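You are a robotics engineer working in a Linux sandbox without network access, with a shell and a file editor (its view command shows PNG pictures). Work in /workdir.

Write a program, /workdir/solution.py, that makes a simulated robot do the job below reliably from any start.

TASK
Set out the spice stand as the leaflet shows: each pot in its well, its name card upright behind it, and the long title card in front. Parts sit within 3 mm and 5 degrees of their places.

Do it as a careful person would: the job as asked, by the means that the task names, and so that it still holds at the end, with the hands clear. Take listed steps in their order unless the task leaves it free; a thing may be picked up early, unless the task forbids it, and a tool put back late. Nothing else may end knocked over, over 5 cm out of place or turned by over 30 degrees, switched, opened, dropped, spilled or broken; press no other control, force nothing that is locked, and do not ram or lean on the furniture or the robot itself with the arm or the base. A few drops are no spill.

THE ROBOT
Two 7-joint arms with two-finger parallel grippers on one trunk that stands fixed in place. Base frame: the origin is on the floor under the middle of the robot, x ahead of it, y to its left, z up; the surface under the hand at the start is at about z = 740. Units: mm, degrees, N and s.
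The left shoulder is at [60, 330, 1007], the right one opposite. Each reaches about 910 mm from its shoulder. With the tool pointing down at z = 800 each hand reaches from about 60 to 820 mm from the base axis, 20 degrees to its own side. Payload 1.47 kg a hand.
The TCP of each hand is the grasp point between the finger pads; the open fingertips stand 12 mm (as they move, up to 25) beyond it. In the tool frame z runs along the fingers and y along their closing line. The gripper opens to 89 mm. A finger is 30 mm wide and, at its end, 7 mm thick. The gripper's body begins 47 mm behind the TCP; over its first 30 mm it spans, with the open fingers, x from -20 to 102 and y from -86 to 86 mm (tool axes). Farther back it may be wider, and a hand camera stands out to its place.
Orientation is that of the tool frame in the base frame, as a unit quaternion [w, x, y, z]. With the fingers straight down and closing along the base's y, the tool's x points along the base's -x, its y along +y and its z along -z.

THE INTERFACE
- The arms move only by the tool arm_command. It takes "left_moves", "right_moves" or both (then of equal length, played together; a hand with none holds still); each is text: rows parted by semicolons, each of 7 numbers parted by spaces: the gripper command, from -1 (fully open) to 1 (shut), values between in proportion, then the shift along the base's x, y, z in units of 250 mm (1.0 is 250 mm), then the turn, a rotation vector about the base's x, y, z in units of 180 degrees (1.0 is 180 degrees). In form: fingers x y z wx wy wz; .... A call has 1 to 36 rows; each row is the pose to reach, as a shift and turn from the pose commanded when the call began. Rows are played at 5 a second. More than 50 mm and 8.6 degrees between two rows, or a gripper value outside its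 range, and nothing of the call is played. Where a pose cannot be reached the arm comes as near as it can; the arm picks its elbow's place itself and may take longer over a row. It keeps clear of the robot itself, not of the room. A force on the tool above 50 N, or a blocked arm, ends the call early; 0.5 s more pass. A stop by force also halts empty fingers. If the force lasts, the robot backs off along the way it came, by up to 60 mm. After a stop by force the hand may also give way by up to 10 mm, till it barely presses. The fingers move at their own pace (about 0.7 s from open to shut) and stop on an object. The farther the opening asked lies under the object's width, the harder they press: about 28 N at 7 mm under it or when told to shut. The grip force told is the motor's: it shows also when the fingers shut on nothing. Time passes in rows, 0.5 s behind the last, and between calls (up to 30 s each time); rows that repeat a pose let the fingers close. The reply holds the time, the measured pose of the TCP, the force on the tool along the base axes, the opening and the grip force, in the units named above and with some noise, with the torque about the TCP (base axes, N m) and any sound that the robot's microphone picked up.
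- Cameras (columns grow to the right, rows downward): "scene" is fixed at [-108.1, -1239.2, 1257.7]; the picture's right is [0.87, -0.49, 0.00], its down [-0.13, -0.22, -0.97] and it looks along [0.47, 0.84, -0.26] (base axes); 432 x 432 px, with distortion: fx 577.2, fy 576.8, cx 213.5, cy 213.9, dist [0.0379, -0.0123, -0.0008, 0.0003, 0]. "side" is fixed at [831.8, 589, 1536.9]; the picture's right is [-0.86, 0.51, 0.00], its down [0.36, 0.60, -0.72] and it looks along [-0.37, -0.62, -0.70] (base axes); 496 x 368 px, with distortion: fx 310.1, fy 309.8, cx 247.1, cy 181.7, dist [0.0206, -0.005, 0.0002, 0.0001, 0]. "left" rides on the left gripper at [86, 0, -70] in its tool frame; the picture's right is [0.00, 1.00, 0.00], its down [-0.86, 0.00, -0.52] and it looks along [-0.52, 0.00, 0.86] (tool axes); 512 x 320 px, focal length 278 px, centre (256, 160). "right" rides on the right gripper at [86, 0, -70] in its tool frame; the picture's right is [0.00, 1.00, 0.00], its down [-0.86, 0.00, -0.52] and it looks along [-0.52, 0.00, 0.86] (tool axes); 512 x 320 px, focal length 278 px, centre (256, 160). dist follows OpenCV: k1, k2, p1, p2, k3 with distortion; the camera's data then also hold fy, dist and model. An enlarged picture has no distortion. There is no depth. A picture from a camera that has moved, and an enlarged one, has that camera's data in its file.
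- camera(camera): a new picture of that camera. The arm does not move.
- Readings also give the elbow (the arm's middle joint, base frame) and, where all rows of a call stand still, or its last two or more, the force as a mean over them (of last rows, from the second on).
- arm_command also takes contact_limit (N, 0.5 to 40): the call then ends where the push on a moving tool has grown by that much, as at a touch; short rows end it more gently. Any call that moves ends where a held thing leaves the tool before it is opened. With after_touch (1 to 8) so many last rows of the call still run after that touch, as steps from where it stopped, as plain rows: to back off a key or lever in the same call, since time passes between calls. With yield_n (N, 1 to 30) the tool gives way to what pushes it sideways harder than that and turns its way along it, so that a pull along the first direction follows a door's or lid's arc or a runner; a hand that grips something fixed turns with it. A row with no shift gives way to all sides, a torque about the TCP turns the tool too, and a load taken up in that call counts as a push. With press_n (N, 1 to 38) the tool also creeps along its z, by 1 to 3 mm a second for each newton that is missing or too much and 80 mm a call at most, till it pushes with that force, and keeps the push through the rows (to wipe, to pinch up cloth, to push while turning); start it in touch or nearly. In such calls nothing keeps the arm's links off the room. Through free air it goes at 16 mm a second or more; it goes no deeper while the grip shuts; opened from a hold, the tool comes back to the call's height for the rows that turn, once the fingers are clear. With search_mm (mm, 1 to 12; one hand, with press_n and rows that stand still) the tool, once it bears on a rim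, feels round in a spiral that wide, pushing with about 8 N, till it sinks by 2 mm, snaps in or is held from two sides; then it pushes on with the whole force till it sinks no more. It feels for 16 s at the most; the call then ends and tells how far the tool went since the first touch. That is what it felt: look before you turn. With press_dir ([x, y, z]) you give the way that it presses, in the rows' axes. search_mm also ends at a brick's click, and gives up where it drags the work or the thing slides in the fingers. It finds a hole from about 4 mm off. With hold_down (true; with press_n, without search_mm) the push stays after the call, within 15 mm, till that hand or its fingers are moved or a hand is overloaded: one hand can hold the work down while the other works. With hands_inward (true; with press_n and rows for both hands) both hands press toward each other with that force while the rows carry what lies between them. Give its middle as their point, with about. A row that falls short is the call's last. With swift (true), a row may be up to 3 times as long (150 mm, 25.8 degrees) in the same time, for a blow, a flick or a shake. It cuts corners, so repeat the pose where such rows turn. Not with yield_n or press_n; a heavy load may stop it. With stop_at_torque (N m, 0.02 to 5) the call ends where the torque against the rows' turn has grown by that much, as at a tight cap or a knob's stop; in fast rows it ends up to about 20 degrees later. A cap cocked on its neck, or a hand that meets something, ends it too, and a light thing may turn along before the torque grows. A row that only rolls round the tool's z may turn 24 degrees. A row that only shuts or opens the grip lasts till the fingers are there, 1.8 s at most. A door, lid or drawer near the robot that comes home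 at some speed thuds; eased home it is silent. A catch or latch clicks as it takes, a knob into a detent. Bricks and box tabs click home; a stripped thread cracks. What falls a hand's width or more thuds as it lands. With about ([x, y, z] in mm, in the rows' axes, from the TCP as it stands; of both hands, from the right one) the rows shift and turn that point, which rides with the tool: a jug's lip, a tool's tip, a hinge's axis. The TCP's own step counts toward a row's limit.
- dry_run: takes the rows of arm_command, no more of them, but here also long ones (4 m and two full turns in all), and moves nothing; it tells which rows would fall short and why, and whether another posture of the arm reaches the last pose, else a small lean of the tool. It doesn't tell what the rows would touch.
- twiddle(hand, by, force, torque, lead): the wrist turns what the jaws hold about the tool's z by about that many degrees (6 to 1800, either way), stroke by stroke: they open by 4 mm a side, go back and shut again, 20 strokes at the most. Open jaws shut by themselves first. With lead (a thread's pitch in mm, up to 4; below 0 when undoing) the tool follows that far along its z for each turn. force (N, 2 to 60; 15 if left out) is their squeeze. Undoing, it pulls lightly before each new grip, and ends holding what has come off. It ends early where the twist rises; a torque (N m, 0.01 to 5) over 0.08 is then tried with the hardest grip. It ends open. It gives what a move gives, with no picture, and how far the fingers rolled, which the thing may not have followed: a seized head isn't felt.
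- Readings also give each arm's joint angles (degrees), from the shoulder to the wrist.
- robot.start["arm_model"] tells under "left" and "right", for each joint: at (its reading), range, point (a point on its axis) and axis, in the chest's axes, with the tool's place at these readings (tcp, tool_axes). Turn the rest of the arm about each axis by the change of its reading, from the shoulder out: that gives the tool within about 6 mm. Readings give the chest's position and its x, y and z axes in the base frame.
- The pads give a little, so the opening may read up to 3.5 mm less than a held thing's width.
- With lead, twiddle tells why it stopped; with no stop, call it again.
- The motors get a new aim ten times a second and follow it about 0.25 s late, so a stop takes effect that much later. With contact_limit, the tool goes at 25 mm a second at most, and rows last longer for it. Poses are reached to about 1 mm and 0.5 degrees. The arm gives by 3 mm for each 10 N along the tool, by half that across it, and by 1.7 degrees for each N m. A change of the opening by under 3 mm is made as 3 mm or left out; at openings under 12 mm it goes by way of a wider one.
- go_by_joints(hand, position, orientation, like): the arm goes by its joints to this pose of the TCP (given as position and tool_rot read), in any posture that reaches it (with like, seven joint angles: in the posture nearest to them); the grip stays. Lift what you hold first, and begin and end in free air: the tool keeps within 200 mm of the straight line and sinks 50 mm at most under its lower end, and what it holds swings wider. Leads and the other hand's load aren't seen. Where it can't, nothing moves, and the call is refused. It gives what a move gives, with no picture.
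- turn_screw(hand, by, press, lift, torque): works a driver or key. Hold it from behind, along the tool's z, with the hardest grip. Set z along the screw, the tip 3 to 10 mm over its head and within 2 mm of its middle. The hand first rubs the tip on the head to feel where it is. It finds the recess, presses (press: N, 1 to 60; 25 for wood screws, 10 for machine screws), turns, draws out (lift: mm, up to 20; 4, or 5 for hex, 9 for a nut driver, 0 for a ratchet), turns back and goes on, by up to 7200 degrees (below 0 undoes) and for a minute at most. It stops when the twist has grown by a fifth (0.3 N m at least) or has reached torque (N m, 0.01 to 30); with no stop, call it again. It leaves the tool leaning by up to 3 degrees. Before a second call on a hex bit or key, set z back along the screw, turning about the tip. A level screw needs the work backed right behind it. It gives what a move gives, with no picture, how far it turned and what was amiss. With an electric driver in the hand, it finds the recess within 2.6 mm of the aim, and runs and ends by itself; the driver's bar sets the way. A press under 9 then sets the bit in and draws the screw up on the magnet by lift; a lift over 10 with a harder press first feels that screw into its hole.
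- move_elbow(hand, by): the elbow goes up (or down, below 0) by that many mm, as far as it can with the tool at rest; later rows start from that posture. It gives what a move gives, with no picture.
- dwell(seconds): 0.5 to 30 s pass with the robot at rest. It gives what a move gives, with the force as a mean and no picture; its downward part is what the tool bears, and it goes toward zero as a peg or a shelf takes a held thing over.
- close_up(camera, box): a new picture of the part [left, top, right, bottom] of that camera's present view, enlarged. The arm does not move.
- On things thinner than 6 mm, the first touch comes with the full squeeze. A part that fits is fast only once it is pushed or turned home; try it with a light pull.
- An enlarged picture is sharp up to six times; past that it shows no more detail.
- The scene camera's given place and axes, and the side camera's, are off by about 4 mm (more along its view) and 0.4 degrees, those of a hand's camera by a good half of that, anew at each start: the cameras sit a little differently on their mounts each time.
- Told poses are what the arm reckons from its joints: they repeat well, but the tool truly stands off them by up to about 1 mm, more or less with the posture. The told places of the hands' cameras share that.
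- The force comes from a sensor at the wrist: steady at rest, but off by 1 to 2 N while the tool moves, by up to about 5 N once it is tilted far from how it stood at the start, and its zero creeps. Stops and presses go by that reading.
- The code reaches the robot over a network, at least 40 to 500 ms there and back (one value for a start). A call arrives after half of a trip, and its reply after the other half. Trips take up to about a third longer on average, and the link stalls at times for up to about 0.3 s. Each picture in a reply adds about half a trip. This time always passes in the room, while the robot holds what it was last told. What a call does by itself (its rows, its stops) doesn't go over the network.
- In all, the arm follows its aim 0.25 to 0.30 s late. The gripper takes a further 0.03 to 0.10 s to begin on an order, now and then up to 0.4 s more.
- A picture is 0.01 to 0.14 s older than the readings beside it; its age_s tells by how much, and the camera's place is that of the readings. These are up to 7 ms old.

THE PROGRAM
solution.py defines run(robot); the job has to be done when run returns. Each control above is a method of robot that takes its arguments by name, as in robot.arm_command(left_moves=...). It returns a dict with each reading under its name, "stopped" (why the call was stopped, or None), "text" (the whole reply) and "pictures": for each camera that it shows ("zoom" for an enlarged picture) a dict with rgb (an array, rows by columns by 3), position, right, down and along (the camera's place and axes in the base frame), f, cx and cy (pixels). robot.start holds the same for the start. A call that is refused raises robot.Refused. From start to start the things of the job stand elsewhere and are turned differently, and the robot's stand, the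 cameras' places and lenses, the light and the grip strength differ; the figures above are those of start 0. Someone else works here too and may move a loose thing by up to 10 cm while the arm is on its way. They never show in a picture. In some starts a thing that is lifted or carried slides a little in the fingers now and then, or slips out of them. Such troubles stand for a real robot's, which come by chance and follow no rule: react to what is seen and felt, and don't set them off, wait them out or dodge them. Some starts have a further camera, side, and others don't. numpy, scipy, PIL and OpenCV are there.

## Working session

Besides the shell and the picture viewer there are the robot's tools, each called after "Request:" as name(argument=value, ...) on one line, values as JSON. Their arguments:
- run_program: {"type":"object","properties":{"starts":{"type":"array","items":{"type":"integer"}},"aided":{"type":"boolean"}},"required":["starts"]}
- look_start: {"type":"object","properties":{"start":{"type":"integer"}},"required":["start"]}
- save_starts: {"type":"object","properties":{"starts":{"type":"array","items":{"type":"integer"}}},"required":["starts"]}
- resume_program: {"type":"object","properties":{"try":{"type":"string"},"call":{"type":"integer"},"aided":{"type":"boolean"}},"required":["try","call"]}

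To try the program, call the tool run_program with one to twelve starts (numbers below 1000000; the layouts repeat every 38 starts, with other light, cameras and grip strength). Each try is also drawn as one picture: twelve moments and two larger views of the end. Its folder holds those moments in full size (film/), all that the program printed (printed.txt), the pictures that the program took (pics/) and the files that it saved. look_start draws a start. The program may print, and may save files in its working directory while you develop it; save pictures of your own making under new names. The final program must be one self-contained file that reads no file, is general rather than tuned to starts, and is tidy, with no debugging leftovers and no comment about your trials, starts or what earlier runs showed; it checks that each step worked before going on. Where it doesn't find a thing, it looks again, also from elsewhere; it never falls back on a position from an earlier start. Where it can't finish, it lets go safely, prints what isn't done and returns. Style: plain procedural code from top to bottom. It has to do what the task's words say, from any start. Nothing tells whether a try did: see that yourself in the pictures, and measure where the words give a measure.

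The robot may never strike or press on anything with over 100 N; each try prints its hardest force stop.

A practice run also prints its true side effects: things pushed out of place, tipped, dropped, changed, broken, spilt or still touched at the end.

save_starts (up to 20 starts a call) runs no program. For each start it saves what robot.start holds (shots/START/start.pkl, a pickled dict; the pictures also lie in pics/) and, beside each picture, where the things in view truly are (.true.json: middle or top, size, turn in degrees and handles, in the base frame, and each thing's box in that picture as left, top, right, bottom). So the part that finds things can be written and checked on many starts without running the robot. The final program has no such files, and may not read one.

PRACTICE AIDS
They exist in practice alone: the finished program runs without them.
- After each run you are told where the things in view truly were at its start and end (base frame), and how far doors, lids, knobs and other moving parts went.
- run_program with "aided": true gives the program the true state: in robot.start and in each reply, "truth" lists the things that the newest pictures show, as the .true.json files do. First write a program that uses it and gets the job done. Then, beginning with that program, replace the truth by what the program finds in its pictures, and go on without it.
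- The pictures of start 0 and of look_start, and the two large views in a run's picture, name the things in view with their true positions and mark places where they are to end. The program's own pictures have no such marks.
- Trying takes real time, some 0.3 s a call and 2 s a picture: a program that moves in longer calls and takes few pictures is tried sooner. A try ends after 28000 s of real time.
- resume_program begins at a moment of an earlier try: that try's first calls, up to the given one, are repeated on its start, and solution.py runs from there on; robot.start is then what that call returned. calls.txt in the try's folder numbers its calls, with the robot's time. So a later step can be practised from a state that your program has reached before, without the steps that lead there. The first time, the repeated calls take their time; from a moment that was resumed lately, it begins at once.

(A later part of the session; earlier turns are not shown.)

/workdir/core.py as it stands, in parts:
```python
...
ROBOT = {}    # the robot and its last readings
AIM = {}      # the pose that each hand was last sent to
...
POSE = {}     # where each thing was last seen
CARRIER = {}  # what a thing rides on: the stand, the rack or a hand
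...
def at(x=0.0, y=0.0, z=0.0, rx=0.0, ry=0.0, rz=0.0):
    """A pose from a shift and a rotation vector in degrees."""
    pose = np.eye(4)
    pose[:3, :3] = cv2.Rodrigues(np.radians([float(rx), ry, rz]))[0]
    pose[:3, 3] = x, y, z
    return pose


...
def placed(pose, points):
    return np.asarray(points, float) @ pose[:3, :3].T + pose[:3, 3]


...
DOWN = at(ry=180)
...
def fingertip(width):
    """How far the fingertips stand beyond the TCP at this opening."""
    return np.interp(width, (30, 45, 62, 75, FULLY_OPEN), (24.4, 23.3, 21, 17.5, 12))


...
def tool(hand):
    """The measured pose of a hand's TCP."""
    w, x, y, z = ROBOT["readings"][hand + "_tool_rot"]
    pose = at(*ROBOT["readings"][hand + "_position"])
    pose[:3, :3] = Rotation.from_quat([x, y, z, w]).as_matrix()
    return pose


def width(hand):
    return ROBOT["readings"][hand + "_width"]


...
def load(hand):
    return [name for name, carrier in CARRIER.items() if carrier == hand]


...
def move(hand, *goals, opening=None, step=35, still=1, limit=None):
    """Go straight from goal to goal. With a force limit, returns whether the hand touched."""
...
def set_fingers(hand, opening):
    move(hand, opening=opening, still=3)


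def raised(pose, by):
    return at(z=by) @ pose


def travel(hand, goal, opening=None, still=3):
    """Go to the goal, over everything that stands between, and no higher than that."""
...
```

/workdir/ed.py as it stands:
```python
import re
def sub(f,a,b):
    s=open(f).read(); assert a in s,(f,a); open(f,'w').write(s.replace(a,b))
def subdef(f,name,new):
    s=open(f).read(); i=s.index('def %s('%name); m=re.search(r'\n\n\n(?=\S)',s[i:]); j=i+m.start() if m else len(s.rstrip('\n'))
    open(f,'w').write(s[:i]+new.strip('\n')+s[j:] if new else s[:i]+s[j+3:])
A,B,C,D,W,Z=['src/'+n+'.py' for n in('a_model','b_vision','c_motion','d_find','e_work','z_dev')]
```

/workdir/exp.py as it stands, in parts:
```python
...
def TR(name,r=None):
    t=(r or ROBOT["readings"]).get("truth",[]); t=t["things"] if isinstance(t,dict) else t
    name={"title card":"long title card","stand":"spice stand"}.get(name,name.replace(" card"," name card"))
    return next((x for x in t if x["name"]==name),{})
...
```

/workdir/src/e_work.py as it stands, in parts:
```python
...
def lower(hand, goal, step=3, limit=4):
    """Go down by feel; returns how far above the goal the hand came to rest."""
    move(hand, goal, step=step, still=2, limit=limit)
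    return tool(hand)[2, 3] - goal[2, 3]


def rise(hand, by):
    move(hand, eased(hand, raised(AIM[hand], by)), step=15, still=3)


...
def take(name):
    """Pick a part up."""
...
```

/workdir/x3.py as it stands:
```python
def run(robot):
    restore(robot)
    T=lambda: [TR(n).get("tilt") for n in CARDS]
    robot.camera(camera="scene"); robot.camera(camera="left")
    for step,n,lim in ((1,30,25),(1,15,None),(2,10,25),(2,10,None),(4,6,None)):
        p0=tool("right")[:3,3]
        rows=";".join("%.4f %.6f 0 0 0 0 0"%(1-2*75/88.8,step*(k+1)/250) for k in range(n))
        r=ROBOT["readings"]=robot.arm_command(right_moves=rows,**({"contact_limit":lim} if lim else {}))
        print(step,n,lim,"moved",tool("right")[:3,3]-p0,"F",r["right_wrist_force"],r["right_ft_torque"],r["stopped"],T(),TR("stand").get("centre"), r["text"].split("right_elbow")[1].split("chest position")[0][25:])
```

```bash
cd /workdir && cat x8.py; cat mk6.sh; cat exp.py | head -30; ls runs/035_start1 | head -30; cat runs/035_start*/printed.txt | cut -c1-200
```

```text
import random
def run(robot):
    ROBOT.update(robot=robot, readings=robot.start)
    for hand in SHOULDER:
        AIM[hand], OPENING[hand], MOUNT[hand] = tool(hand), FULLY_OPEN, at()
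    survey(); persist(draw_stand_near); park("left")
    rnd=random.Random()
    for name in CARDS:
        try:
            take(name)
        except Trouble as t:
            print(name,"take",t); continue
        _, seat = plan_seat(name, POSE["stand"], inv(POSE[name]) @ tool("right"), things(name))
        real=robot.arm_command; st={"n":0}
        class P:
            Refused=robot.Refused
            def __getattr__(s,k): return getattr(robot,k)
            def arm_command(s,**k):
                st["n"]+=1
                rows=k["right_moves"].split(";")
                if st["n"]==2:
                    i=rnd.randrange(0,max(1,len(rows)-2)); st["i"]=(i,len(rows))
                    rows=[r if j<i else "0.7 "+r.split(" ",1)[1] for j,r in enumerate(rows)]
                    st["p"]=(POSE[name][:3,3]+250*np.array(rows[i].split()[1:4],float)).round()
                return real(right_moves=";".join(rows))
        ROBOT["robot"]=P()
        try: travel("right", eased("right", seating(name, seat, HOVER)))
        except Trouble as t: pass
        ROBOT["robot"]=robot; OPENING["right"]=14
        CARRIER.pop(name,None); POSE.pop(name,None)
        rise("right",60)
        r=robot.dwell(seconds=2); t=TR(name,r) or TR(name,robot.camera(camera="right")) or TR(name,robot.camera(camera="scene"))
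        print(name,st.get("i"),st.get("p"),"->",t.get("centre"),"tilt",t.get("tilt"),"in stand",placed(inv(POSE["stand"]),t["centre"]).round() if t else "")
    for v,_ in overviews("right",POSE["stand"][:2,3]+(0,-120)): break
python3 exp.py 024_start1 1 $1 dev; sed -i 's/^    POSE.update({k:np.array.*$//; s/^    MOUNT.update({k:np.array.*$//' solution.py
"""python3 exp.py RUN VIEW tail.py : solution.py = core + saved state + tail"""
import sys,pickle,glob,numpy as np
run,n,tail=sys.argv[1:4]
d=pickle.load(open('runs/%s/v%03d.pkl'%(run,int(n)),'rb'))
s=''.join(open(f).read() for f in sorted(glob.glob('src/[a-e]_*.py')))
if 'dev' in sys.argv: s+=open('src/z_dev.py').read()
s+='\nnp.set_printoptions(precision=2, suppress=True, linewidth=200)\ndef restore(robot):\n    ROBOT.update(robot=robot, readings=robot.start, drawn=np.zeros(2))\n'
s+='    POSE.update({k:np.array(v) for k,v in %r.items()})\n'%{k:v.tolist() for k,v in d['POSE'].items()}
s+='    MOUNT.update({k:np.array(v) for k,v in %r.items()})\n    CARRIER.update(%r)\n'%({k:v.tolist() for k,v in d['MOUNT'].items()},d['CARRIER'])
s+='''    for h in SHOULDER:
        AIM[h]=tool(h); OPENING[h]=width(h) if not load(h) else 30 if h=="left" else 0
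def TR(name,r=None):
    t=(r or ROBOT["readings"]).get("truth",[]); t=t["things"] if isinstance(t,dict) else t
    name={"title card":"long title card","stand":"spice stand"}.get(name,name.replace(" card"," name card"))
    return next((x for x in t if x["name"]==name),{})
'''
s+=open(tail).read()
if 'dev' in sys.argv: s+="""
_x=run
def run(robot):
    import sys
    out=sys.stdout; sys.stdout=open("log.txt","w")
    try: _x(robot)
    except Exception: print(_tb.format_exc()[-600:])
    finally:
        sys.stdout.close(); sys.stdout=out
        print("".join(l for l in open("log.txt") if not l.lstrip()[:1].isdigit()))
"""
open('solution.py','w').write(s)
calls.txt
film
film.png
pics
printed.txt
solution.py
trying again: the stand is not where it was
salt card (16, 19) [647. 118. 830.] -> [652.0, 73.0, 820.0] tilt 63 in stand [20. 81. 80.]
pepper card (5, 13) [715. -71. 827.] -> [737.0, -23.0, 741.0] tilt 90 in stand [125. 154.   1.]
sumac card (1, 10) [ 680. -169.  830.] -> [645.0, -199.0, 765.0] tilt 90 in stand [289.  43.  25.]
paprika card (6, 20) [ 698. -129.  827.] -> [690.0, -140.0, 782.0] tilt 26 in stand [236.  94.  42.]
turmeric card (1, 12) [ 729. -102.  806.] -> [720.0, -121.0, 768.0] tilt 63 in stand [220. 126.  28.]
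oregano card take the cards were not all found in their rack
title card (7, 13) [530. -40. 783.] -> [517.0, -66.0, 762.0] tilt 88 in stand [143. -69.  22.]
salt card (6, 17) [ 660. -241.  826.] -> [654.0, -256.0, 760.0] tilt 78 in stand [186.  76.  20.]
pepper card (8, 16) [ 689. -158.  803.] -> [733.0, -182.0, 741.0] tilt 90 in stand [111. 153.   1.]
sumac card (1, 8) [ 668. -292.  827.] -> [636.0, -288.0, 766.0] tilt 92 in stand [219.  58.  26.]
paprika card (5, 19) [ 685. -291.  830.] -> [684.0, -310.0, 784.0] tilt 17 in stand [240. 107.  44.]
turmeric card (0, 12) [ 748. -268.  807.] -> [732.0, -282.0, 760.0] tilt 101 in stand [211. 154.  20.]
oregano card take the cards were not all found in their rack
title card (9, 12) [ 511. -110.  779.] -> [461.0, -133.0, 741.0] tilt 90 in stand [  67. -119.    1.]
salt card None None -> [690.0, -285.0, 785.0] tilt 3 in stand [345.  63.  45.]
pepper card (1, 12) [ 756. -168.  823.] -> [726.0, -187.0, 760.0] tilt 78 in stand [251. 109.  20.]
sumac card (0, 9) [ 691. -192.  827.] -> [692.0, -213.0, 785.0] tilt 0 in stand [274.  72.  45.]
paprika card (3, 19) [ 733. -199.  829.] -> [719.0, -271.0, 760.0] tilt 90 in stand [334.  94.  20.]
turmeric card (8, 11) [625.  17. 806.] -> [575.0, -22.0, 778.0] tilt 108 in stand [ 72. -26.  38.]
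oregano card (3, 7) [638. -73. 807.] -> [645.0, -81.0, 781.0] tilt 10 in stand [138.  38.  41.]
title card (0, 12) [ 604. -192.  779.] -> [578.0, -192.0, 753.0] tilt 90 in stand [242. -39.  13.]
```

```bash
cd /workdir && for s in 1 31 6; do ls runs/035_start$s/pics/*.png | tail -1; done; python3 - <<'EOF'
import cv2,glob,numpy as np
ims=[cv2.resize(cv2.imread(sorted(glob.glob('runs/035_start%d/pics/*.png'%s))[-1]),None,fx=1.5,fy=1.5,interpolation=cv2.INTER_CUBIC) for s in (1,31,6)]
ims.append(cv2.resize(cv2.imread('start0/pics/000_scene.png'),(768,480)))
cv2.imwrite('v/a.png',np.vstack([np.hstack(ims[:2]),np.hstack(ims[2:])]))
EOF
```

```text
runs/035_start1/pics/144_right.png
runs/035_start31/pics/139_right.png
runs/035_start6/pics/131_right.png
```

View /workdir/v/a.png

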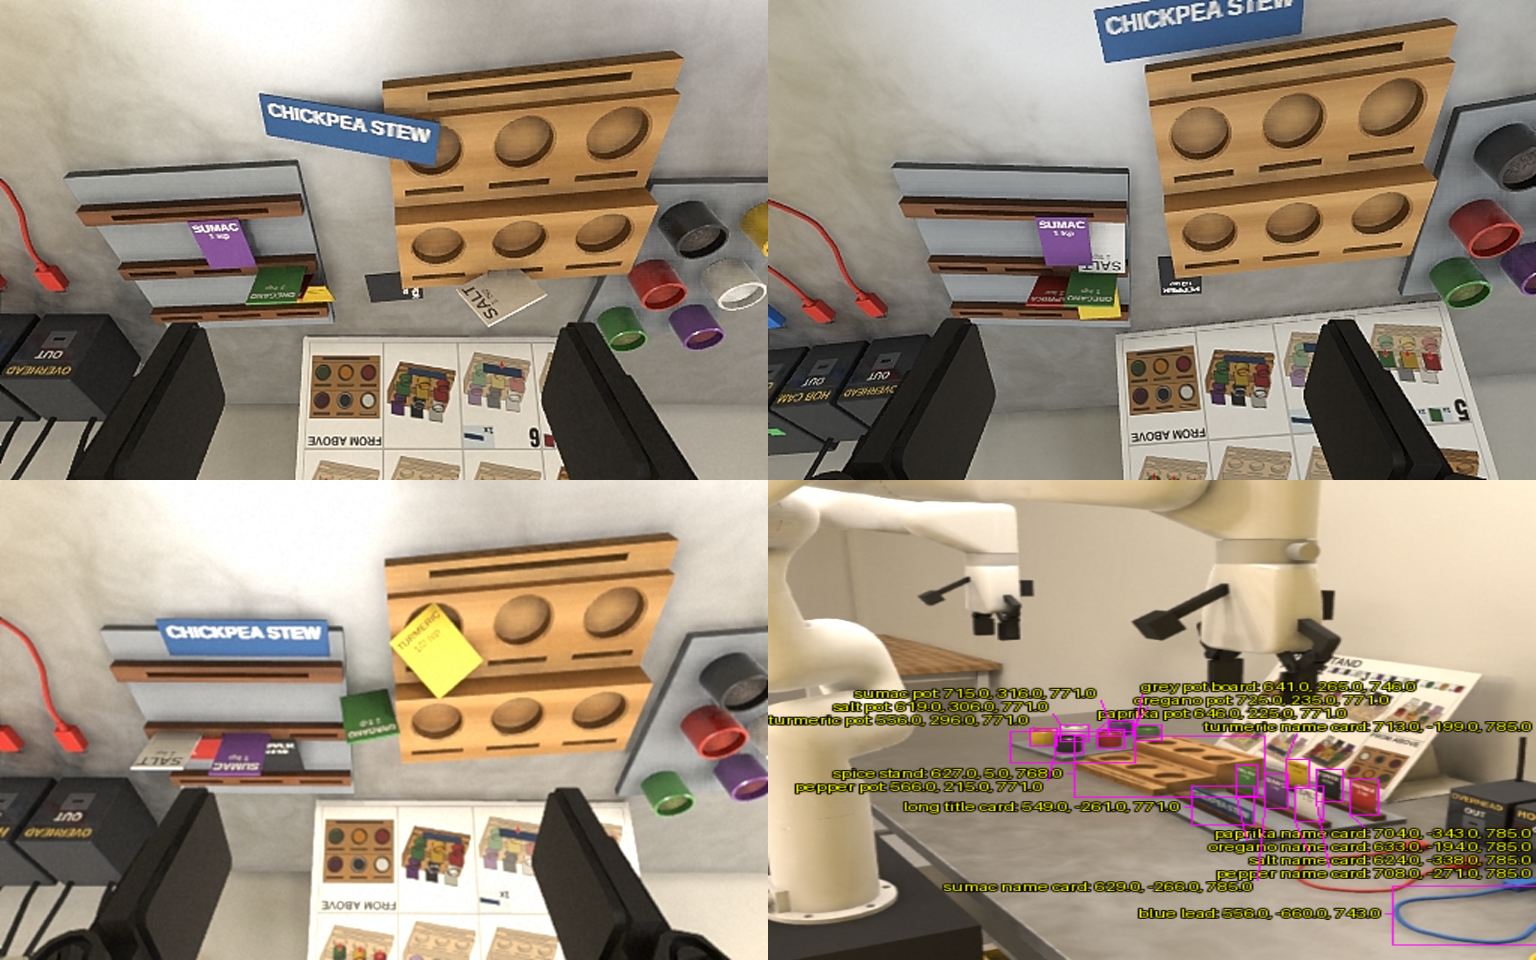

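```bash
cd /workdir && grep -n "PART salt card" -A3 runs/036_start13/log.txt | cut -c1-150; awk '$2>150 && $2<185' runs/036_start13/calls.txt | head -24; ls runs/036_start13/*.pkl | wc -l; grep -n "fit v1[5-9]\|fit v2[0-2]" runs/036_start13/log.txt | cut -c1-100; python3 -c "
import json,glob
d=json.load(open(sorted(glob.glob('shots/13/pics/*scene.true.json'))[0])); 
d=d['things'] if isinstance(d,dict) else d
print([x for x in d if 'salt name' in x['name']])"
```

```text
95: 142.4 PART salt card
96- 153.0   mv l [596. 201. 979.] e [0.  0.7 0.3] 0.1 sl 253 roll 321 w 88.8 F [ 0. -1. -1.] j [18  0 -9]  
97- 155.9   mv r [ 636. -312.  884.] e [-0.3  0.5  0.3] 0.1 sl 117 roll 278 w 14.4 F [-0.  1. -0.] j [-21  32  13]  
98- 155.9   fit v18 rack [ 628.5 -232.9  740.     0.     0.   -85.8] q 0.91
--
384: 459.2 PART salt card
385- 461.3   park right [ 559. -482. 1020.] [ -20.    8.    3.   98.    0.   73. -122.] 
386- 464.8   mv l [691.  94. 954.] e [-0.2 -0.2 -0.3] 0.2 sl 40 roll 40 w 88.8 F [0. 0. 0.] j [11 41 18]  
387- 464.8   fit v56 stand [615.8  22.4 740.   -0.   -0.  -90.5] q 0.89
71 153.0 s arm_command
72 155.9 s arm_command
73 156.0 s camera
74 157.1 s arm_command
75 159.7 s arm_command
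76 161.1 s arm_command
77 162.6 s arm_command
78 164.2 s arm_command
79 168.3 s arm_command
80 169.9 s arm_command
81 170.0 s camera
82 170.2 s close_up
83 171.7 s arm_command
84 174.3 s arm_command
85 175.7 s arm_command
86 177.9 s arm_command
87 179.3 s arm_command
88 180.6 s arm_command
89 182.4 s arm_command
90 182.4 s camera
56
83: 133.8   fit v16 stand [615.9  22.6 740.   -0.   -0.  -90.6] q 0.90
84: 133.8   fit v16 sumac pot d [-0.7  0.8  0.1  0.   0.5  0. ] q 0.83
92: 142.4   fit v17 stand [616.1  22.7 740.   -0.   -0.  -90.6] q 0.90
93: 142.4   fit v17 sumac pot d [ 0.5  0.6  0.2 -0.4 -0.1 -0. ] q 0.93
98: 155.9   fit v18 rack [ 628.5 -232.9  740.     0.     0.   -85.8] q 0.91
107: 169.9   fit v19 stand [615.8  22.3 740.   -0.   -0.  -90.4] q 0.89
108: 169.9   fit v20 stand [615.3  22.8 740.2  -0.    0.1 -90.6] q 0.94
109: 169.9   fit v20 salt card [698.1  95.8 811.    0.1   0.  -90.5] q 0.75
119: 182.4   fit v21 stand [615.8  22.3 740.   -0.   -0.  -90.4] q 0.88
120: 182.4   fit v21 salt card [696.9  95.6 783.1  -0.3   0.3 -90.2] q 0.77
125: 196.9   fit v22 rack [ 629.2 -233.3  740.     0.     0.   -85.9] q 0.87
[{'name': 'salt name card', 'centre': [634.0, -305.0, 785.0], 'size': [50.0, 2.0, 66.0], 'yaw': -86.0, 'tilt': 0, 'foot_top_z': [752.0, 818.0], 'box': [262, 213, 272, 235]}]
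```

```bash
cd /workdir && cat > x9.py <<'EOF'
def show(tag,name="salt card"):
    r=ROBOT["robot"].dwell(seconds=0.5); t=TR(name,r) or TR(name,ROBOT["robot"].camera(camera="right")) or TR(name,ROBOT["robot"].camera(camera="scene"))
    print(tag,t.get("centre"),t.get("yaw"),t.get("tilt"),t.get("foot_top_z"),"tcp",tool("right")[:3,3].round(1),"F",r["right_wrist_force"]); return t
def run(robot):
    restore(robot); name="salt card"; h="right"
    take(name)
    goal=at(450,-230,741.5,rz=-90)@at(rx=30)
    travel(h, raised(goal,10)@inv(POSE[name])@tool(h)); move(h, goal@inv(POSE[name])@tool(h),step=4)
    set_fingers(h,50) if CARRIER.pop(name) else 0
    POSE.pop(name); move(h, AIM[h]@at(z=-60),step=15)
    t=show("laid")
    c=np.array(t["centre"],float)
    base=at(c[0],c[1],742,rz=90)@DOWN
    travel(h, raised(base@at(z=-fingertip(20)),25),20)
    print("short",lower(h, raised(base@at(z=-fingertip(20)),-4),1.5,2))
    t=show("pressed"); z0=tool(h)[2,3]
    move(h, at(x=-20)@AIM[h],step=2,still=2); t=show("dragged -20")
    move(h, at(y=15)@AIM[h],step=2,still=2); t=show("dragged y+15")
    P=AIM[h]; move(h, at(*P[:3,3],rz=20)@at(*-P[:3,3])@P,step=6,still=2); t=show("turned +20")
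    move(h, P,step=6,still=2); t=show("turned back")
    rise(h,30); c=np.array(show("free")["centre"],float)
    # table height by touch behind the card
    base=at(c[0]-33-8+20,c[1],740,rz=90)@DOWN@at(z=-fingertip(40))
    base=at(c[0]-33-8-20-14,c[1],740,rz=90)@DOWN@at(z=-fingertip(40))
    travel(h, raised(base,20),40)
    print("short",lower(h, raised(base,-4),1,1.5)); show("table")
    zt=tool(h)[2,3]
    for slope in (35,55):
        c=np.array(show("before")["centre"],float)
        start=at(c[0]-33-5+40,c[1],zt+0.8,rz=90)@DOWN
        travel(h, raised(start,20),80); 
        start=raised(start,fingertip(80)-fingertip(40)); move(h,raised(start,6),step=5)
        lower(h,raised(start,-4),1,1.5); show("touch"); start=raised(tool(h),0.7); move(h,start,step=1)
        move(h, at(x=8)@start,step=1,still=2); show("pushed")
        move(h, at(x=12/np.tan(np.radians(slope)),z=12)@AIM[h],step=1,still=2); show("lifted %d"%slope)
        rise(h,20)
EOF
python3 exp.py 036_start13 18 x9.py dev
```

```text
(no output)
```

Request:
resume_program(try="036_start13", call=73, aided=true)

```text
start 13: the program ran to its end; ended at 259 s after 53 calls; force stops 0; side effects: none; picture: runs/037_start13/film.png
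truly, at the start (base frame, mm): spice stand middle [616.0, 22.0, 768.0], turned -90.0 degrees; paprika pot middle [627.0, 224.0, 771.0], turned -85.0 degrees; paprika name card middle [714.0, -300.0, 785.0], turned -86.0 degrees; turmeric pot middle [541.0, 299.0, 771.0], turned -85.0 degrees; turmeric name card middle [703.0, -156.0, 785.0], turned -86.0 degrees; oregano pot middle [707.0, 230.0, 771.0], turned -85.0 degrees; oregano name card middle [624.0, -162.0, 785.0], turned -86.0 degrees; salt pot middle [620.0, 305.0, 771.0], turned -85.0 degrees; salt name card middle [634.0, -305.0, 785.0], turned -86.0 degrees; pepper pot middle [547.0, 217.0, 771.0], turned -85.0 degrees; pepper name card middle [709.0, -228.0, 785.0], turned -86.0 degrees; sumac pot middle [700.0, 312.0, 771.0], turned -85.0 degrees; sumac name card middle [629.0, -233.0, 785.0], turned -86.0 degrees; long title card middle [549.0, -239.0, 771.0], turned -86.0 degrees; blue lead middle [556.0, -660.0, 743.0]; yellow lead middle [556.0, -810.0, 743.0]
truly, at the end (base frame, mm): spice stand middle [616.0, 22.0, 768.0], turned -90.0 degrees; paprika pot middle [627.0, 224.0, 771.0], turned -85.0 degrees; paprika name card middle [714.0, -300.0, 785.0], turned -86.0 degrees; turmeric pot middle [541.0, 299.0, 771.0], turned -85.0 degrees; turmeric name card middle [703.0, -156.0, 785.0], turned -86.0 degrees; oregano pot middle [707.0, 230.0, 771.0], turned -85.0 degrees; oregano name card middle [624.0, -162.0, 785.0], turned -86.0 degrees; salt pot middle [658.0, 96.0, 802.0], turned -105.0 degrees; salt name card middle [433.0, -236.0, 741.0], turned -84.0 degrees; pepper pot middle [658.0, 22.0, 802.0], turned -96.0 degrees; pepper name card middle [709.0, -228.0, 785.0], turned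 -86.0 degrees; sumac pot middle [658.0, -53.0, 802.0], turned -126.0 degrees; sumac name card middle [629.0, -233.0, 785.0], turned -86.0 degrees; long title card middle [549.0, -239.0, 771.0], turned -86.0 degrees; grey card board middle [629.0, -233.0, 752.0], turned -86.0 degrees; grey pot board middle [624.0, 264.0, 746.0], turned -85.0 degrees
laid [424.0, -235.0, 741.0] -81.0 90 [740.0, 742.0] tcp [ 393.8 -271.2  838.2] F [-0.5, 0.7, -0.7]
short 5.399999999999977
pressed [424.0, -235.0, 741.0] -81.0 90 [740.0, 742.0] tcp [ 423.9 -235.2  767.8] F [-0.1, 0.4, 0.0]
dragged -20 [423.0, -235.0, 741.0] -81.0 90 [740.0, 742.0] tcp [ 403.4 -234.9  768. ] F [-0.1, 0.1, -0.1]
dragged y+15 [423.0, -235.0, 741.0] -81.0 90 [740.0, 742.0] tcp [ 404.2 -219.8  768.1] F [-0.1, 0.0, -0.3]
turned +20 [423.0, -235.0, 741.0] -81.0 90 [740.0, 742.0] tcp [ 404.2 -219.7  768.2] F [0.1, 0.2, -0.3]
turned back [423.0, -236.0, 741.0] -81.0 90 [740.0, 742.0] tcp [ 403.5 -220.4  767.9] F [0.0, 0.4, -0.2]
free [423.0, -236.0, 741.0] -81.0 90 [740.0, 742.0] tcp [ 403.8 -220.1  797.7] F [-0.1, 0.5, -0.4]
short 4.7333333333333485
table [423.0, -236.0, 741.0] -81.0 90 [740.0, 742.0] tcp [ 347.8 -235.9  764.4] F [-0.1, 0.4, -0.1]
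before [423.0, -236.0, 741.0] -81.0 90 [740.0, 742.0] tcp [ 347.8 -235.9  764.4] F [0.1, 0.5, -0.2]
touch [423.0, -236.0, 741.0] -81.0 90 [740.0, 742.0] tcp [ 425.1 -236.1  755.9] F [0.2, 0.4, -0.1]
pushed [427.0, -236.0, 741.0] -83.0 90 [740.0, 743.0] tcp [ 432.9 -236.3  756.8] F [0.1, 0.4, 0.0]
lifted 35 [429.0, -236.0, 741.0] -83.0 90 [740.0, 742.0] tcp [ 450.1 -235.9  768.7] F [0.0, 0.5, -0.3]
before [429.0, -236.0, 741.0] -83.0 90 [740.0, 742.0] tcp [ 449.8 -235.9  788.5] F [0.1, 0.5, -0.4]
touch [429.0, -236.0, 741.0] -83.0 90 [740.0, 742.0] tcp [ 431.4 -235.8  755.9] F [-0.2, 0.4, 0.3]
pushed [433.0, -236.0, 741.0] -84.0 90 [740.0, 743.0] tcp [ 438.9 -236.5  756.9] F [0.1, 0.4, 0.1]
lifted 55 [433.0, -236.0, 741.0] -84.0 90 [740.0, 742.0] tcp [ 447.3 -236.2  768.1] F [-0.1, 0.4, -0.5]
```

```bash
cd /workdir && python3 - <<'EOF'
s=open('x9.py').read()
i=s.index('    t=show("pressed")')
s=s[:i]+'''    move(h,raised(AIM[h],-1.3),step=1,still=2)
    t=show("pressed"); z0=tool(h)[2,3]
    move(h, at(x=-20)@AIM[h],step=2,still=2); t=show("dragged -20")
    move(h, at(y=15)@AIM[h],step=2,still=2); t=show("dragged y+15")
    P=AIM[h]; move(h, at(*P[:3,3],rz=20)@at(*-P[:3,3])@P,step=6,still=2); t=show("turned +20")
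    move(h, at(*P[:3,3],rz=-5)@at(*-P[:3,3])@P,step=6,still=2); t=show("turned back")
    move(h, at(x=50)@AIM[h],step=5,still=2); t=show("dragged +50")
    rise(h,30); c=np.array(show("free")["centre"],float)
    R=POSE["rack"]; loc=placed(inv(R),c); W=40
    # pad of the near finger at local y
    def padpose(y,z): return R@at(loc[0],y,z)@at(y=W/2)@DOWN@at(z=-fingertip(W))
    y0=loc[1]-33-6
    travel(h, padpose(y0,20),W); move(h,padpose(y0,5),step=5)
    lower(h,padpose(y0,-4),1,1.5); dz=(tool(h)-padpose(y0,0))[2,3]; print("dz",dz,"w",width(h))
    return_pose=None
    move(h,padpose(y0,dz+0.6),step=1,still=0)
    move(h,padpose(-120-66-3,dz+0.6),step=3,still=2); show("near wall")
    move(h,padpose(-120-66+2,dz+0.6),step=1,still=2); show("at wall"); print(TR("grey card board"))
    for k,angs in enumerate(((2,4,6,8,10),(13,16,20,24),(28,32,36,40),(45,50,55,60,65))):
        goals=[padpose(-120-66*np.cos(np.radians(a))+2+a/10,dz+0.6+66*np.sin(np.radians(a))*0.97) for a in angs]
        move(h,*goals,step=3,still=1); show("arc %d"%angs[-1])
    move(h,padpose(-120+6-3,dz+0.6+58),step=2,still=2); show("up")
'''
open('x9.py','w').write(s)
EOF
python3 exp.py 036_start13 18 x9.py dev
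```

```text
(no output)
```

Request:
resume_program(try="036_start13", call=73, aided=true)

```text
start 13: the program ran to its end; ended at 174 s after 10 calls; force stops 0; side effects: mp card salt is still touched; mp card salt does not stay where it was left; picture: runs/038_start13/film.png
truly, at the start (base frame, mm): spice stand middle [616.0, 22.0, 768.0], turned -90.0 degrees; paprika pot middle [627.0, 224.0, 771.0], turned -85.0 degrees; paprika name card middle [714.0, -300.0, 785.0], turned -86.0 degrees; turmeric pot middle [541.0, 299.0, 771.0], turned -85.0 degrees; turmeric name card middle [703.0, -156.0, 785.0], turned -86.0 degrees; oregano pot middle [707.0, 230.0, 771.0], turned -85.0 degrees; oregano name card middle [624.0, -162.0, 785.0], turned -86.0 degrees; salt pot middle [620.0, 305.0, 771.0], turned -85.0 degrees; salt name card middle [634.0, -305.0, 785.0], turned -86.0 degrees; pepper pot middle [547.0, 217.0, 771.0], turned -85.0 degrees; pepper name card middle [709.0, -228.0, 785.0], turned -86.0 degrees; sumac pot middle [700.0, 312.0, 771.0], turned -85.0 degrees; sumac name card middle [629.0, -233.0, 785.0], turned -86.0 degrees; long title card middle [549.0, -239.0, 771.0], turned -86.0 degrees; blue lead middle [556.0, -660.0, 743.0]; yellow lead middle [556.0, -810.0, 743.0]
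truly, at the end (base frame, mm): spice stand middle [616.0, 22.0, 768.0], turned -90.0 degrees; paprika pot middle [627.0, 224.0, 771.0], turned -85.0 degrees; paprika name card middle [673.0, -300.0, 785.0], turned -91.0 degrees; turmeric pot middle [541.0, 299.0, 771.0], turned -85.0 degrees; turmeric name card middle [671.0, -156.0, 785.0], turned -91.0 degrees; oregano pot middle [707.0, 230.0, 771.0], turned -85.0 degrees; oregano name card middle [591.0, -155.0, 785.0], turned -91.0 degrees; salt pot middle [658.0, 96.0, 802.0], turned -105.0 degrees; salt name card middle [441.0, -230.0, 767.0], turned -91.0 degrees; pepper pot middle [658.0, 22.0, 802.0], turned -96.0 degrees; pepper name card middle [677.0, -228.0, 785.0], turned -91.0 degrees; sumac pot middle [658.0, -53.0, 802.0], turned -126.0 degrees; sumac name card middle [597.0, -227.0, 785.0], turned -91.0 degrees; long title card middle [514.0, -226.0, 771.0], turned -91.0 degrees; grey card board middle [594.0, -227.0, 752.0], turned -91.0 degrees; grey pot board middle [624.0, 264.0, 746.0], turned -85.0 degrees
):
  File "solution.py", line 1491, in run
    try: _x(robot)
         ~~^^^^^^^
  File "solution.py", line 1456, in run
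    travel(h, raised(goal,10)@inv(POSE[name])@tool(h)); move(h, goal@inv(POSE[name])@tool(h),step=4)
                                                        ~~~~^^^^^^^^^^^^^^^^^^^^^^^^^^^^^^^^^^^^^^^^
  File "solution.py", line 1355, in g
    r = f(*a, **k)
  File "solution.py", line 1355, in g
    r = f(*a, **k)
  File "solution.py", line 534, in move
    raise Trouble("the %s slipped out of the fingers" % name)
<run_path>.Trouble: the salt card slipped out of the fingers
```

```bash
cd /workdir && grep -v "^ *File\|^   " runs/038_start13/log.txt | cut -c1-170 | head -20; tail -4 runs/038_start13/calls.txt; ls runs/038_start13
```

```text
 158.0   mv r [ 635. -312.  885.] e [-0.3  0.2  0.1] 0.1 sl 117 roll 278 w 14.4 F [-0.  1. -0.] j [-21  32  13]  
 158.0   fit v1 rack [ 628.9 -233.1  740.     0.     0.   -85.8] q 0.92
 159.2   mv r [ 635. -312.  855.] e [ 0.4  0.1 -0.3] 0.2 sl 122 roll 280 w 14.4 F [-0.  1. -0.] j [-21  34  13]  
 161.8   mv r [ 634. -311.  815.] e [ 0.2 -0.4  0.4] 0.1 sl 125 roll 282 w 14.4 F [-1.  1. -0.] j [-21  38  14]  
 161.8   lower short -0.2
 163.3   mv r [ 634. -311.  815.] e [0. 0. 0.] 0.0 sl 125 roll 282 w 2.4 F [-0.  1. -0.] j [-21  38  14]  
 164.7   mv r [ 634. -312.  830.] e [ 0.4 -0.1 -0.3] 0.1 sl 124 roll 281 w 3.1 F [-1.  1. -0.] j [-21  36  14]  
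 166.0   mv r [ 634. -311.  862.] e [ 0.8  0.  -0. ] 0.1 sl 121 roll 280 w 2.4 F [-1.  1. -0.] j [-21  34  14]  
 168.6   mv r [ 418. -236.  862.] e [ 0.9 -0.9  0.1] 0.3 sl 460 roll 292 w 2.4 F [-0.  1. -0.] j [-20 -19  23]  
 172.6   mv r [ 418. -237.  808.] e [ 1.2  0.9 -1.3] 0.4 sl 455 roll 301 w 2.4 F [-2.  0.  7.] j [ 85 -46 -90]  
):
<run_path>.Trouble: the salt card slipped out of the fingers

80 166.0 s arm_command
81 168.6 s arm_command
82 172.6 s arm_command
83 174.0 s arm_command
calls.txt
film
film.png
log.txt
pics
printed.txt
solution.py
v001.pkl
```

View /workdir/runs/038_start13/film.png

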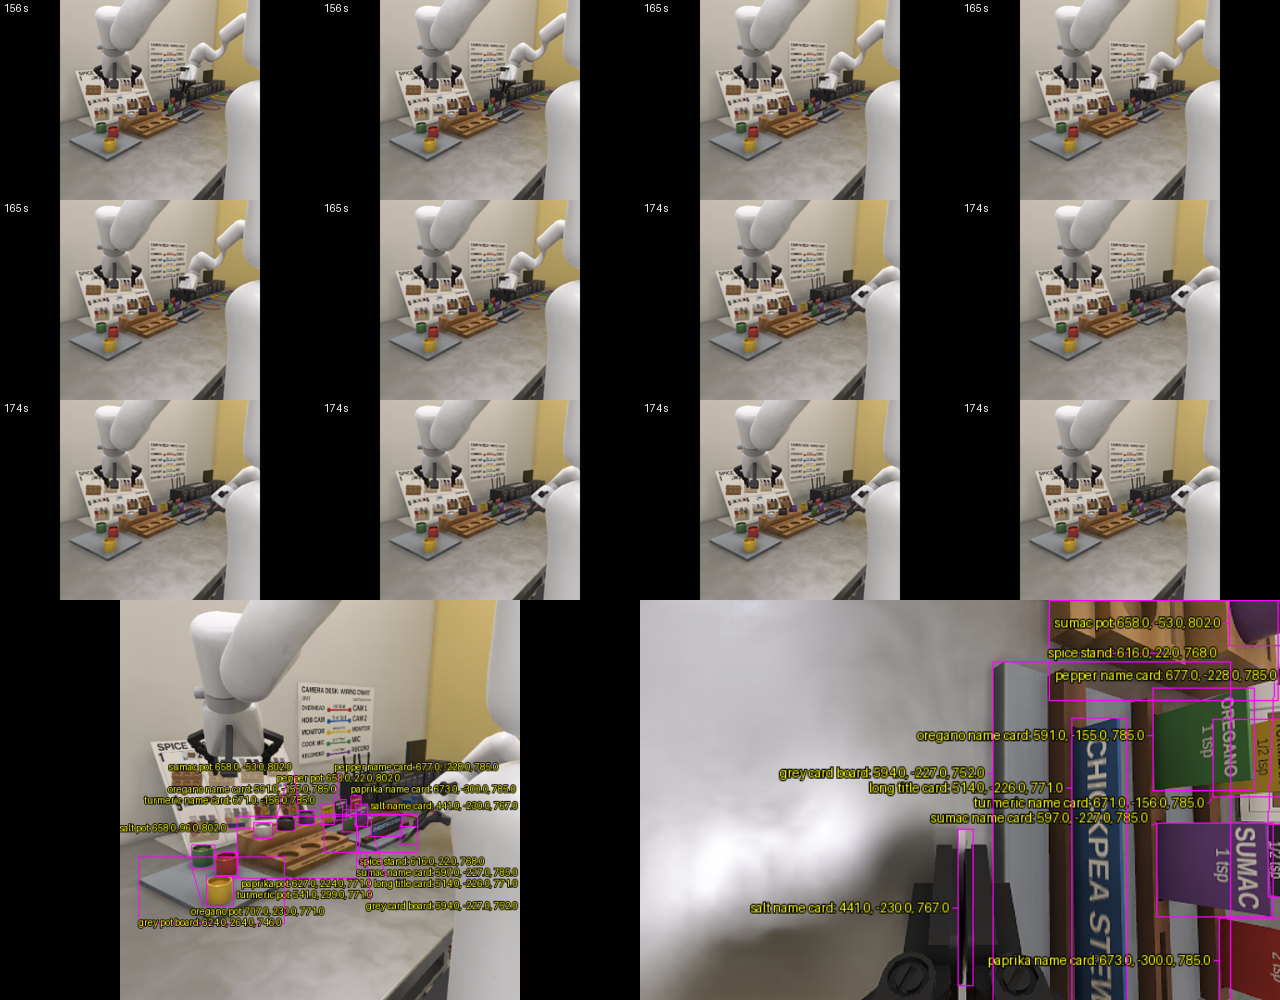

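```bash
cd /workdir && python3 - <<'EOF'
from ed import *
sub('x9.py','goal=at(450,-230,741.5,rz=-90)@at(rx=30)','goal=at(490,40,742.5,rz=-90)@at(rx=20)')
sub('x9.py','R=POSE["rack"]','R=POSE["stand"]')
sub('x9.py','-120','-96')
sub('x9.py','TR("grey card board")','TR("stand")')
sub('x9.py','at(x=50)@AIM[h]','at(x=25)@AIM[h]')
EOF
python3 exp.py 036_start13 18 x9.py dev
```

```text
(no output)
```

Request:
resume_program(try="036_start13", call=73, aided=true)

```text
start 13: the program ran to its end; ended at 254 s after 48 calls; force stops 0; side effects: none; picture: runs/039_start13/film.png
truly, at the start (base frame, mm): spice stand middle [616.0, 22.0, 768.0], turned -90.0 degrees; paprika pot middle [627.0, 224.0, 771.0], turned -85.0 degrees; paprika name card middle [714.0, -300.0, 785.0], turned -86.0 degrees; turmeric pot middle [541.0, 299.0, 771.0], turned -85.0 degrees; turmeric name card middle [703.0, -156.0, 785.0], turned -86.0 degrees; oregano pot middle [707.0, 230.0, 771.0], turned -85.0 degrees; oregano name card middle [624.0, -162.0, 785.0], turned -86.0 degrees; salt pot middle [620.0, 305.0, 771.0], turned -85.0 degrees; salt name card middle [634.0, -305.0, 785.0], turned -86.0 degrees; pepper pot middle [547.0, 217.0, 771.0], turned -85.0 degrees; pepper name card middle [709.0, -228.0, 785.0], turned -86.0 degrees; sumac pot middle [700.0, 312.0, 771.0], turned -85.0 degrees; sumac name card middle [629.0, -233.0, 785.0], turned -86.0 degrees; long title card middle [549.0, -239.0, 771.0], turned -86.0 degrees; blue lead middle [556.0, -660.0, 743.0]; yellow lead middle [556.0, -810.0, 743.0]
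truly, at the end (base frame, mm): spice stand middle [616.0, 22.0, 768.0], turned -90.0 degrees; paprika pot middle [627.0, 224.0, 771.0], turned -85.0 degrees; paprika name card middle [714.0, -300.0, 785.0], turned -86.0 degrees; turmeric pot middle [541.0, 299.0, 771.0], turned -85.0 degrees; turmeric name card middle [703.0, -156.0, 785.0], turned -86.0 degrees; oregano pot middle [707.0, 230.0, 771.0], turned -85.0 degrees; oregano name card middle [624.0, -162.0, 785.0], turned -86.0 degrees; salt pot middle [658.0, 96.0, 802.0], turned -105.0 degrees; salt name card middle [466.0, 50.0, 741.0], turned -84.0 degrees; pepper pot middle [658.0, 22.0, 802.0], turned -96.0 degrees; pepper name card middle [709.0, -228.0, 785.0], turned -86.0 degrees; sumac pot middle [658.0, -53.0, 802.0], turned -126.0 degrees; sumac name card middle [629.0, -233.0, 785.0], turned -86.0 degrees; long title card middle [549.0, -239.0, 771.0], turned -86.0 degrees; grey pot board middle [624.0, 264.0, 746.0], turned -85.0 degrees; grey card board middle [629.0, -233.0, 752.0], turned -86.0 degrees
laid [464.0, 36.0, 741.0] -83.0 90 [740.0, 742.0] tcp [451.4  -1.2 847.7] F [-0.4, 0.7, -0.5]
short 5.399999999999977
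pressed [464.0, 36.0, 741.0] -83.0 90 [740.0, 742.0] tcp [464.   36.5 767.7] F [0.3, 0.3, 2.4]
dragged -20 [451.0, 36.0, 741.0] -84.0 90 [740.0, 742.0] tcp [444.2  36.5 767.7] F [0.9, 0.0, 3.0]
dragged y+15 [451.0, 49.0, 741.0] -84.0 90 [740.0, 742.0] tcp [443.6  51.1 767.6] F [0.3, -0.7, 3.0]
turned +20 [451.0, 50.0, 741.0] -81.0 90 [740.0, 742.0] tcp [443.4  51.5 767.6] F [-0.1, 0.5, 3.1]
turned back [449.0, 48.0, 741.0] -84.0 90 [740.0, 742.0] tcp [444.3  51.4 767.5] F [0.3, 0.5, 2.9]
dragged +50 [463.0, 49.0, 741.0] -84.0 90 [740.0, 742.0] tcp [468.4  51.6 767.7] F [-0.7, 0.3, 3.0]
free [464.0, 49.0, 741.0] -84.0 90 [740.0, 742.0] tcp [469.   51.  796.6] F [0.2, 0.6, -0.2]
dz 3.0333333333334167 w 40.1
near wall [466.0, 50.0, 741.0] -84.0 90 [740.0, 742.0] tcp [471.3  49.6 767.2] F [0.1, 0.7, -0.2]
at wall [466.0, 50.0, 741.0] -84.0 90 [740.0, 742.0] tcp [475.9  49.2 767.2] F [0.1, 0.6, -0.1]
{'name': 'spice stand', 'centre': [616.0, 22.0, 768.0], 'size': [222.0, 192.0, 56.0], 'yaw': -90.0, 'tilt': 0, 'foot_top_z': [740.0, 796.0]}
arc 10 [466.0, 50.0, 741.0] -84.0 90 [740.0, 742.0] tcp [478.1  49.7 778.3] F [0.0, 0.4, -0.3]
arc 24 [466.0, 50.0, 741.0] -84.0 90 [740.0, 742.0] tcp [484.6  49.2 792.9] F [0.1, 0.5, -0.3]
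arc 40 [466.0, 50.0, 741.0] -84.0 90 [740.0, 742.0] tcp [495.9  48.3 808.4] F [-0.1, 0.5, -0.5]
arc 65 [466.0, 50.0, 741.0] -84.0 90 [740.0, 742.0] tcp [521.3  48.9 825.4] F [0.2, 0.4, -0.4]
up [466.0, 50.0, 741.0] -84.0 90 [740.0, 742.0] tcp [543.5  48.3 825.7] F [0.1, 0.4, -0.2]
```

```bash
cd /workdir && python3 - <<'EOF'
s=open('x9.py').read()
i=s.index('    base=at(c[0],c[1],742'); j=s.index('    R=POSE["stand"]')
s=s[:i]+s[j:]
s=s.replace('lower(h,padpose(y0,-4),1,1.5); dz=(tool(h)-padpose(y0,0))[2,3]','move(h,padpose(y0,-0.8),step=1,still=4); show("table"); dz=(tool(h)-padpose(y0,0))[2,3]-0.4')
open('x9.py','w').write(s)
EOF
python3 exp.py 036_start13 18 x9.py dev
```

```text
(no output)
```

Request:
resume_program(try="036_start13", call=73, aided=true)

```text
start 13: the program ran to its end; ended at 218 s after 32 calls; force stops 0; side effects: none; picture: runs/040_start13/film.png
truly, at the start (base frame, mm): spice stand middle [616.0, 22.0, 768.0], turned -90.0 degrees; paprika pot middle [627.0, 224.0, 771.0], turned -85.0 degrees; paprika name card middle [714.0, -300.0, 785.0], turned -86.0 degrees; turmeric pot middle [541.0, 299.0, 771.0], turned -85.0 degrees; turmeric name card middle [703.0, -156.0, 785.0], turned -86.0 degrees; oregano pot middle [707.0, 230.0, 771.0], turned -85.0 degrees; oregano name card middle [624.0, -162.0, 785.0], turned -86.0 degrees; salt pot middle [620.0, 305.0, 771.0], turned -85.0 degrees; salt name card middle [634.0, -305.0, 785.0], turned -86.0 degrees; pepper pot middle [547.0, 217.0, 771.0], turned -85.0 degrees; pepper name card middle [709.0, -228.0, 785.0], turned -86.0 degrees; sumac pot middle [700.0, 312.0, 771.0], turned -85.0 degrees; sumac name card middle [629.0, -233.0, 785.0],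 turned -86.0 degrees; long title card middle [549.0, -239.0, 771.0], turned -86.0 degrees; blue lead middle [556.0, -660.0, 743.0]; yellow lead middle [556.0, -810.0, 743.0]
truly, at the end (base frame, mm): spice stand middle [616.0, 22.0, 768.0], turned -90.0 degrees; paprika pot middle [627.0, 224.0, 771.0], turned -85.0 degrees; paprika name card middle [714.0, -300.0, 785.0], turned -86.0 degrees; turmeric pot middle [541.0, 299.0, 771.0], turned -85.0 degrees; turmeric name card middle [703.0, -156.0, 785.0], turned -86.0 degrees; oregano pot middle [707.0, 230.0, 771.0], turned -85.0 degrees; oregano name card middle [624.0, -162.0, 785.0], turned -86.0 degrees; salt pot middle [658.0, 96.0, 802.0], turned -105.0 degrees; salt name card middle [484.0, 37.0, 741.0], turned -85.0 degrees; pepper pot middle [658.0, 22.0, 802.0], turned -96.0 degrees; pepper name card middle [709.0, -228.0, 785.0], turned -86.0 degrees; sumac pot middle [658.0, -53.0, 802.0], turned -126.0 degrees; sumac name card middle [629.0, -233.0, 785.0], turned -86.0 degrees; long title card middle [549.0, -239.0, 771.0], turned -86.0 degrees; grey pot board middle [624.0, 264.0, 746.0], turned -85.0 degrees; grey card board middle [629.0, -233.0, 752.0], turned -86.0 degrees
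laid [465.0, 39.0, 741.0] -85.0 90 [740.0, 742.0] tcp [451.6  -1.1 847.9] F [-0.6, 0.6, -0.4]
table [465.0, 39.0, 741.0] -85.0 90 [740.0, 742.0] tcp [447.4  39.5 766.1] F [0.0, -0.3, 5.2]
dz 2.033333333333394 w 40.3
near wall [482.0, 39.0, 741.0] -85.0 90 [740.0, 742.0] tcp [468.9  40.2 766.5] F [-2.0, 0.6, 5.1]
at wall [485.0, 39.0, 741.0] -85.0 90 [740.0, 742.0] tcp [477.1  39.5 766.3] F [-0.8, 0.9, 5.7]
{'name': 'spice stand', 'centre': [616.0, 22.0, 768.0], 'size': [222.0, 192.0, 56.0], 'yaw': -90.0, 'tilt': 0, 'foot_top_z': [740.0, 796.0]}
arc 10 [484.0, 37.0, 741.0] -85.0 90 [740.0, 742.0] tcp [478.3  37.9 773.6] F [-0.1, 0.3, -0.4]
arc 24 [484.0, 37.0, 741.0] -85.0 90 [740.0, 742.0] tcp [484.8  38.2 792.3] F [0.1, 0.6, -0.2]
arc 40 [484.0, 37.0, 741.0] -85.0 90 [740.0, 742.0] tcp [495.5  38.1 807.7] F [-0.2, 0.6, -0.4]
arc 65 [484.0, 37.0, 741.0] -85.0 90 [740.0, 742.0] tcp [520.8  38.1 824.7] F [0.0, 0.6, -0.4]
up [484.0, 37.0, 741.0] -85.0 90 [740.0, 742.0] tcp [543.7  37.2 824.5] F [0.0, 0.5, -0.3]
```

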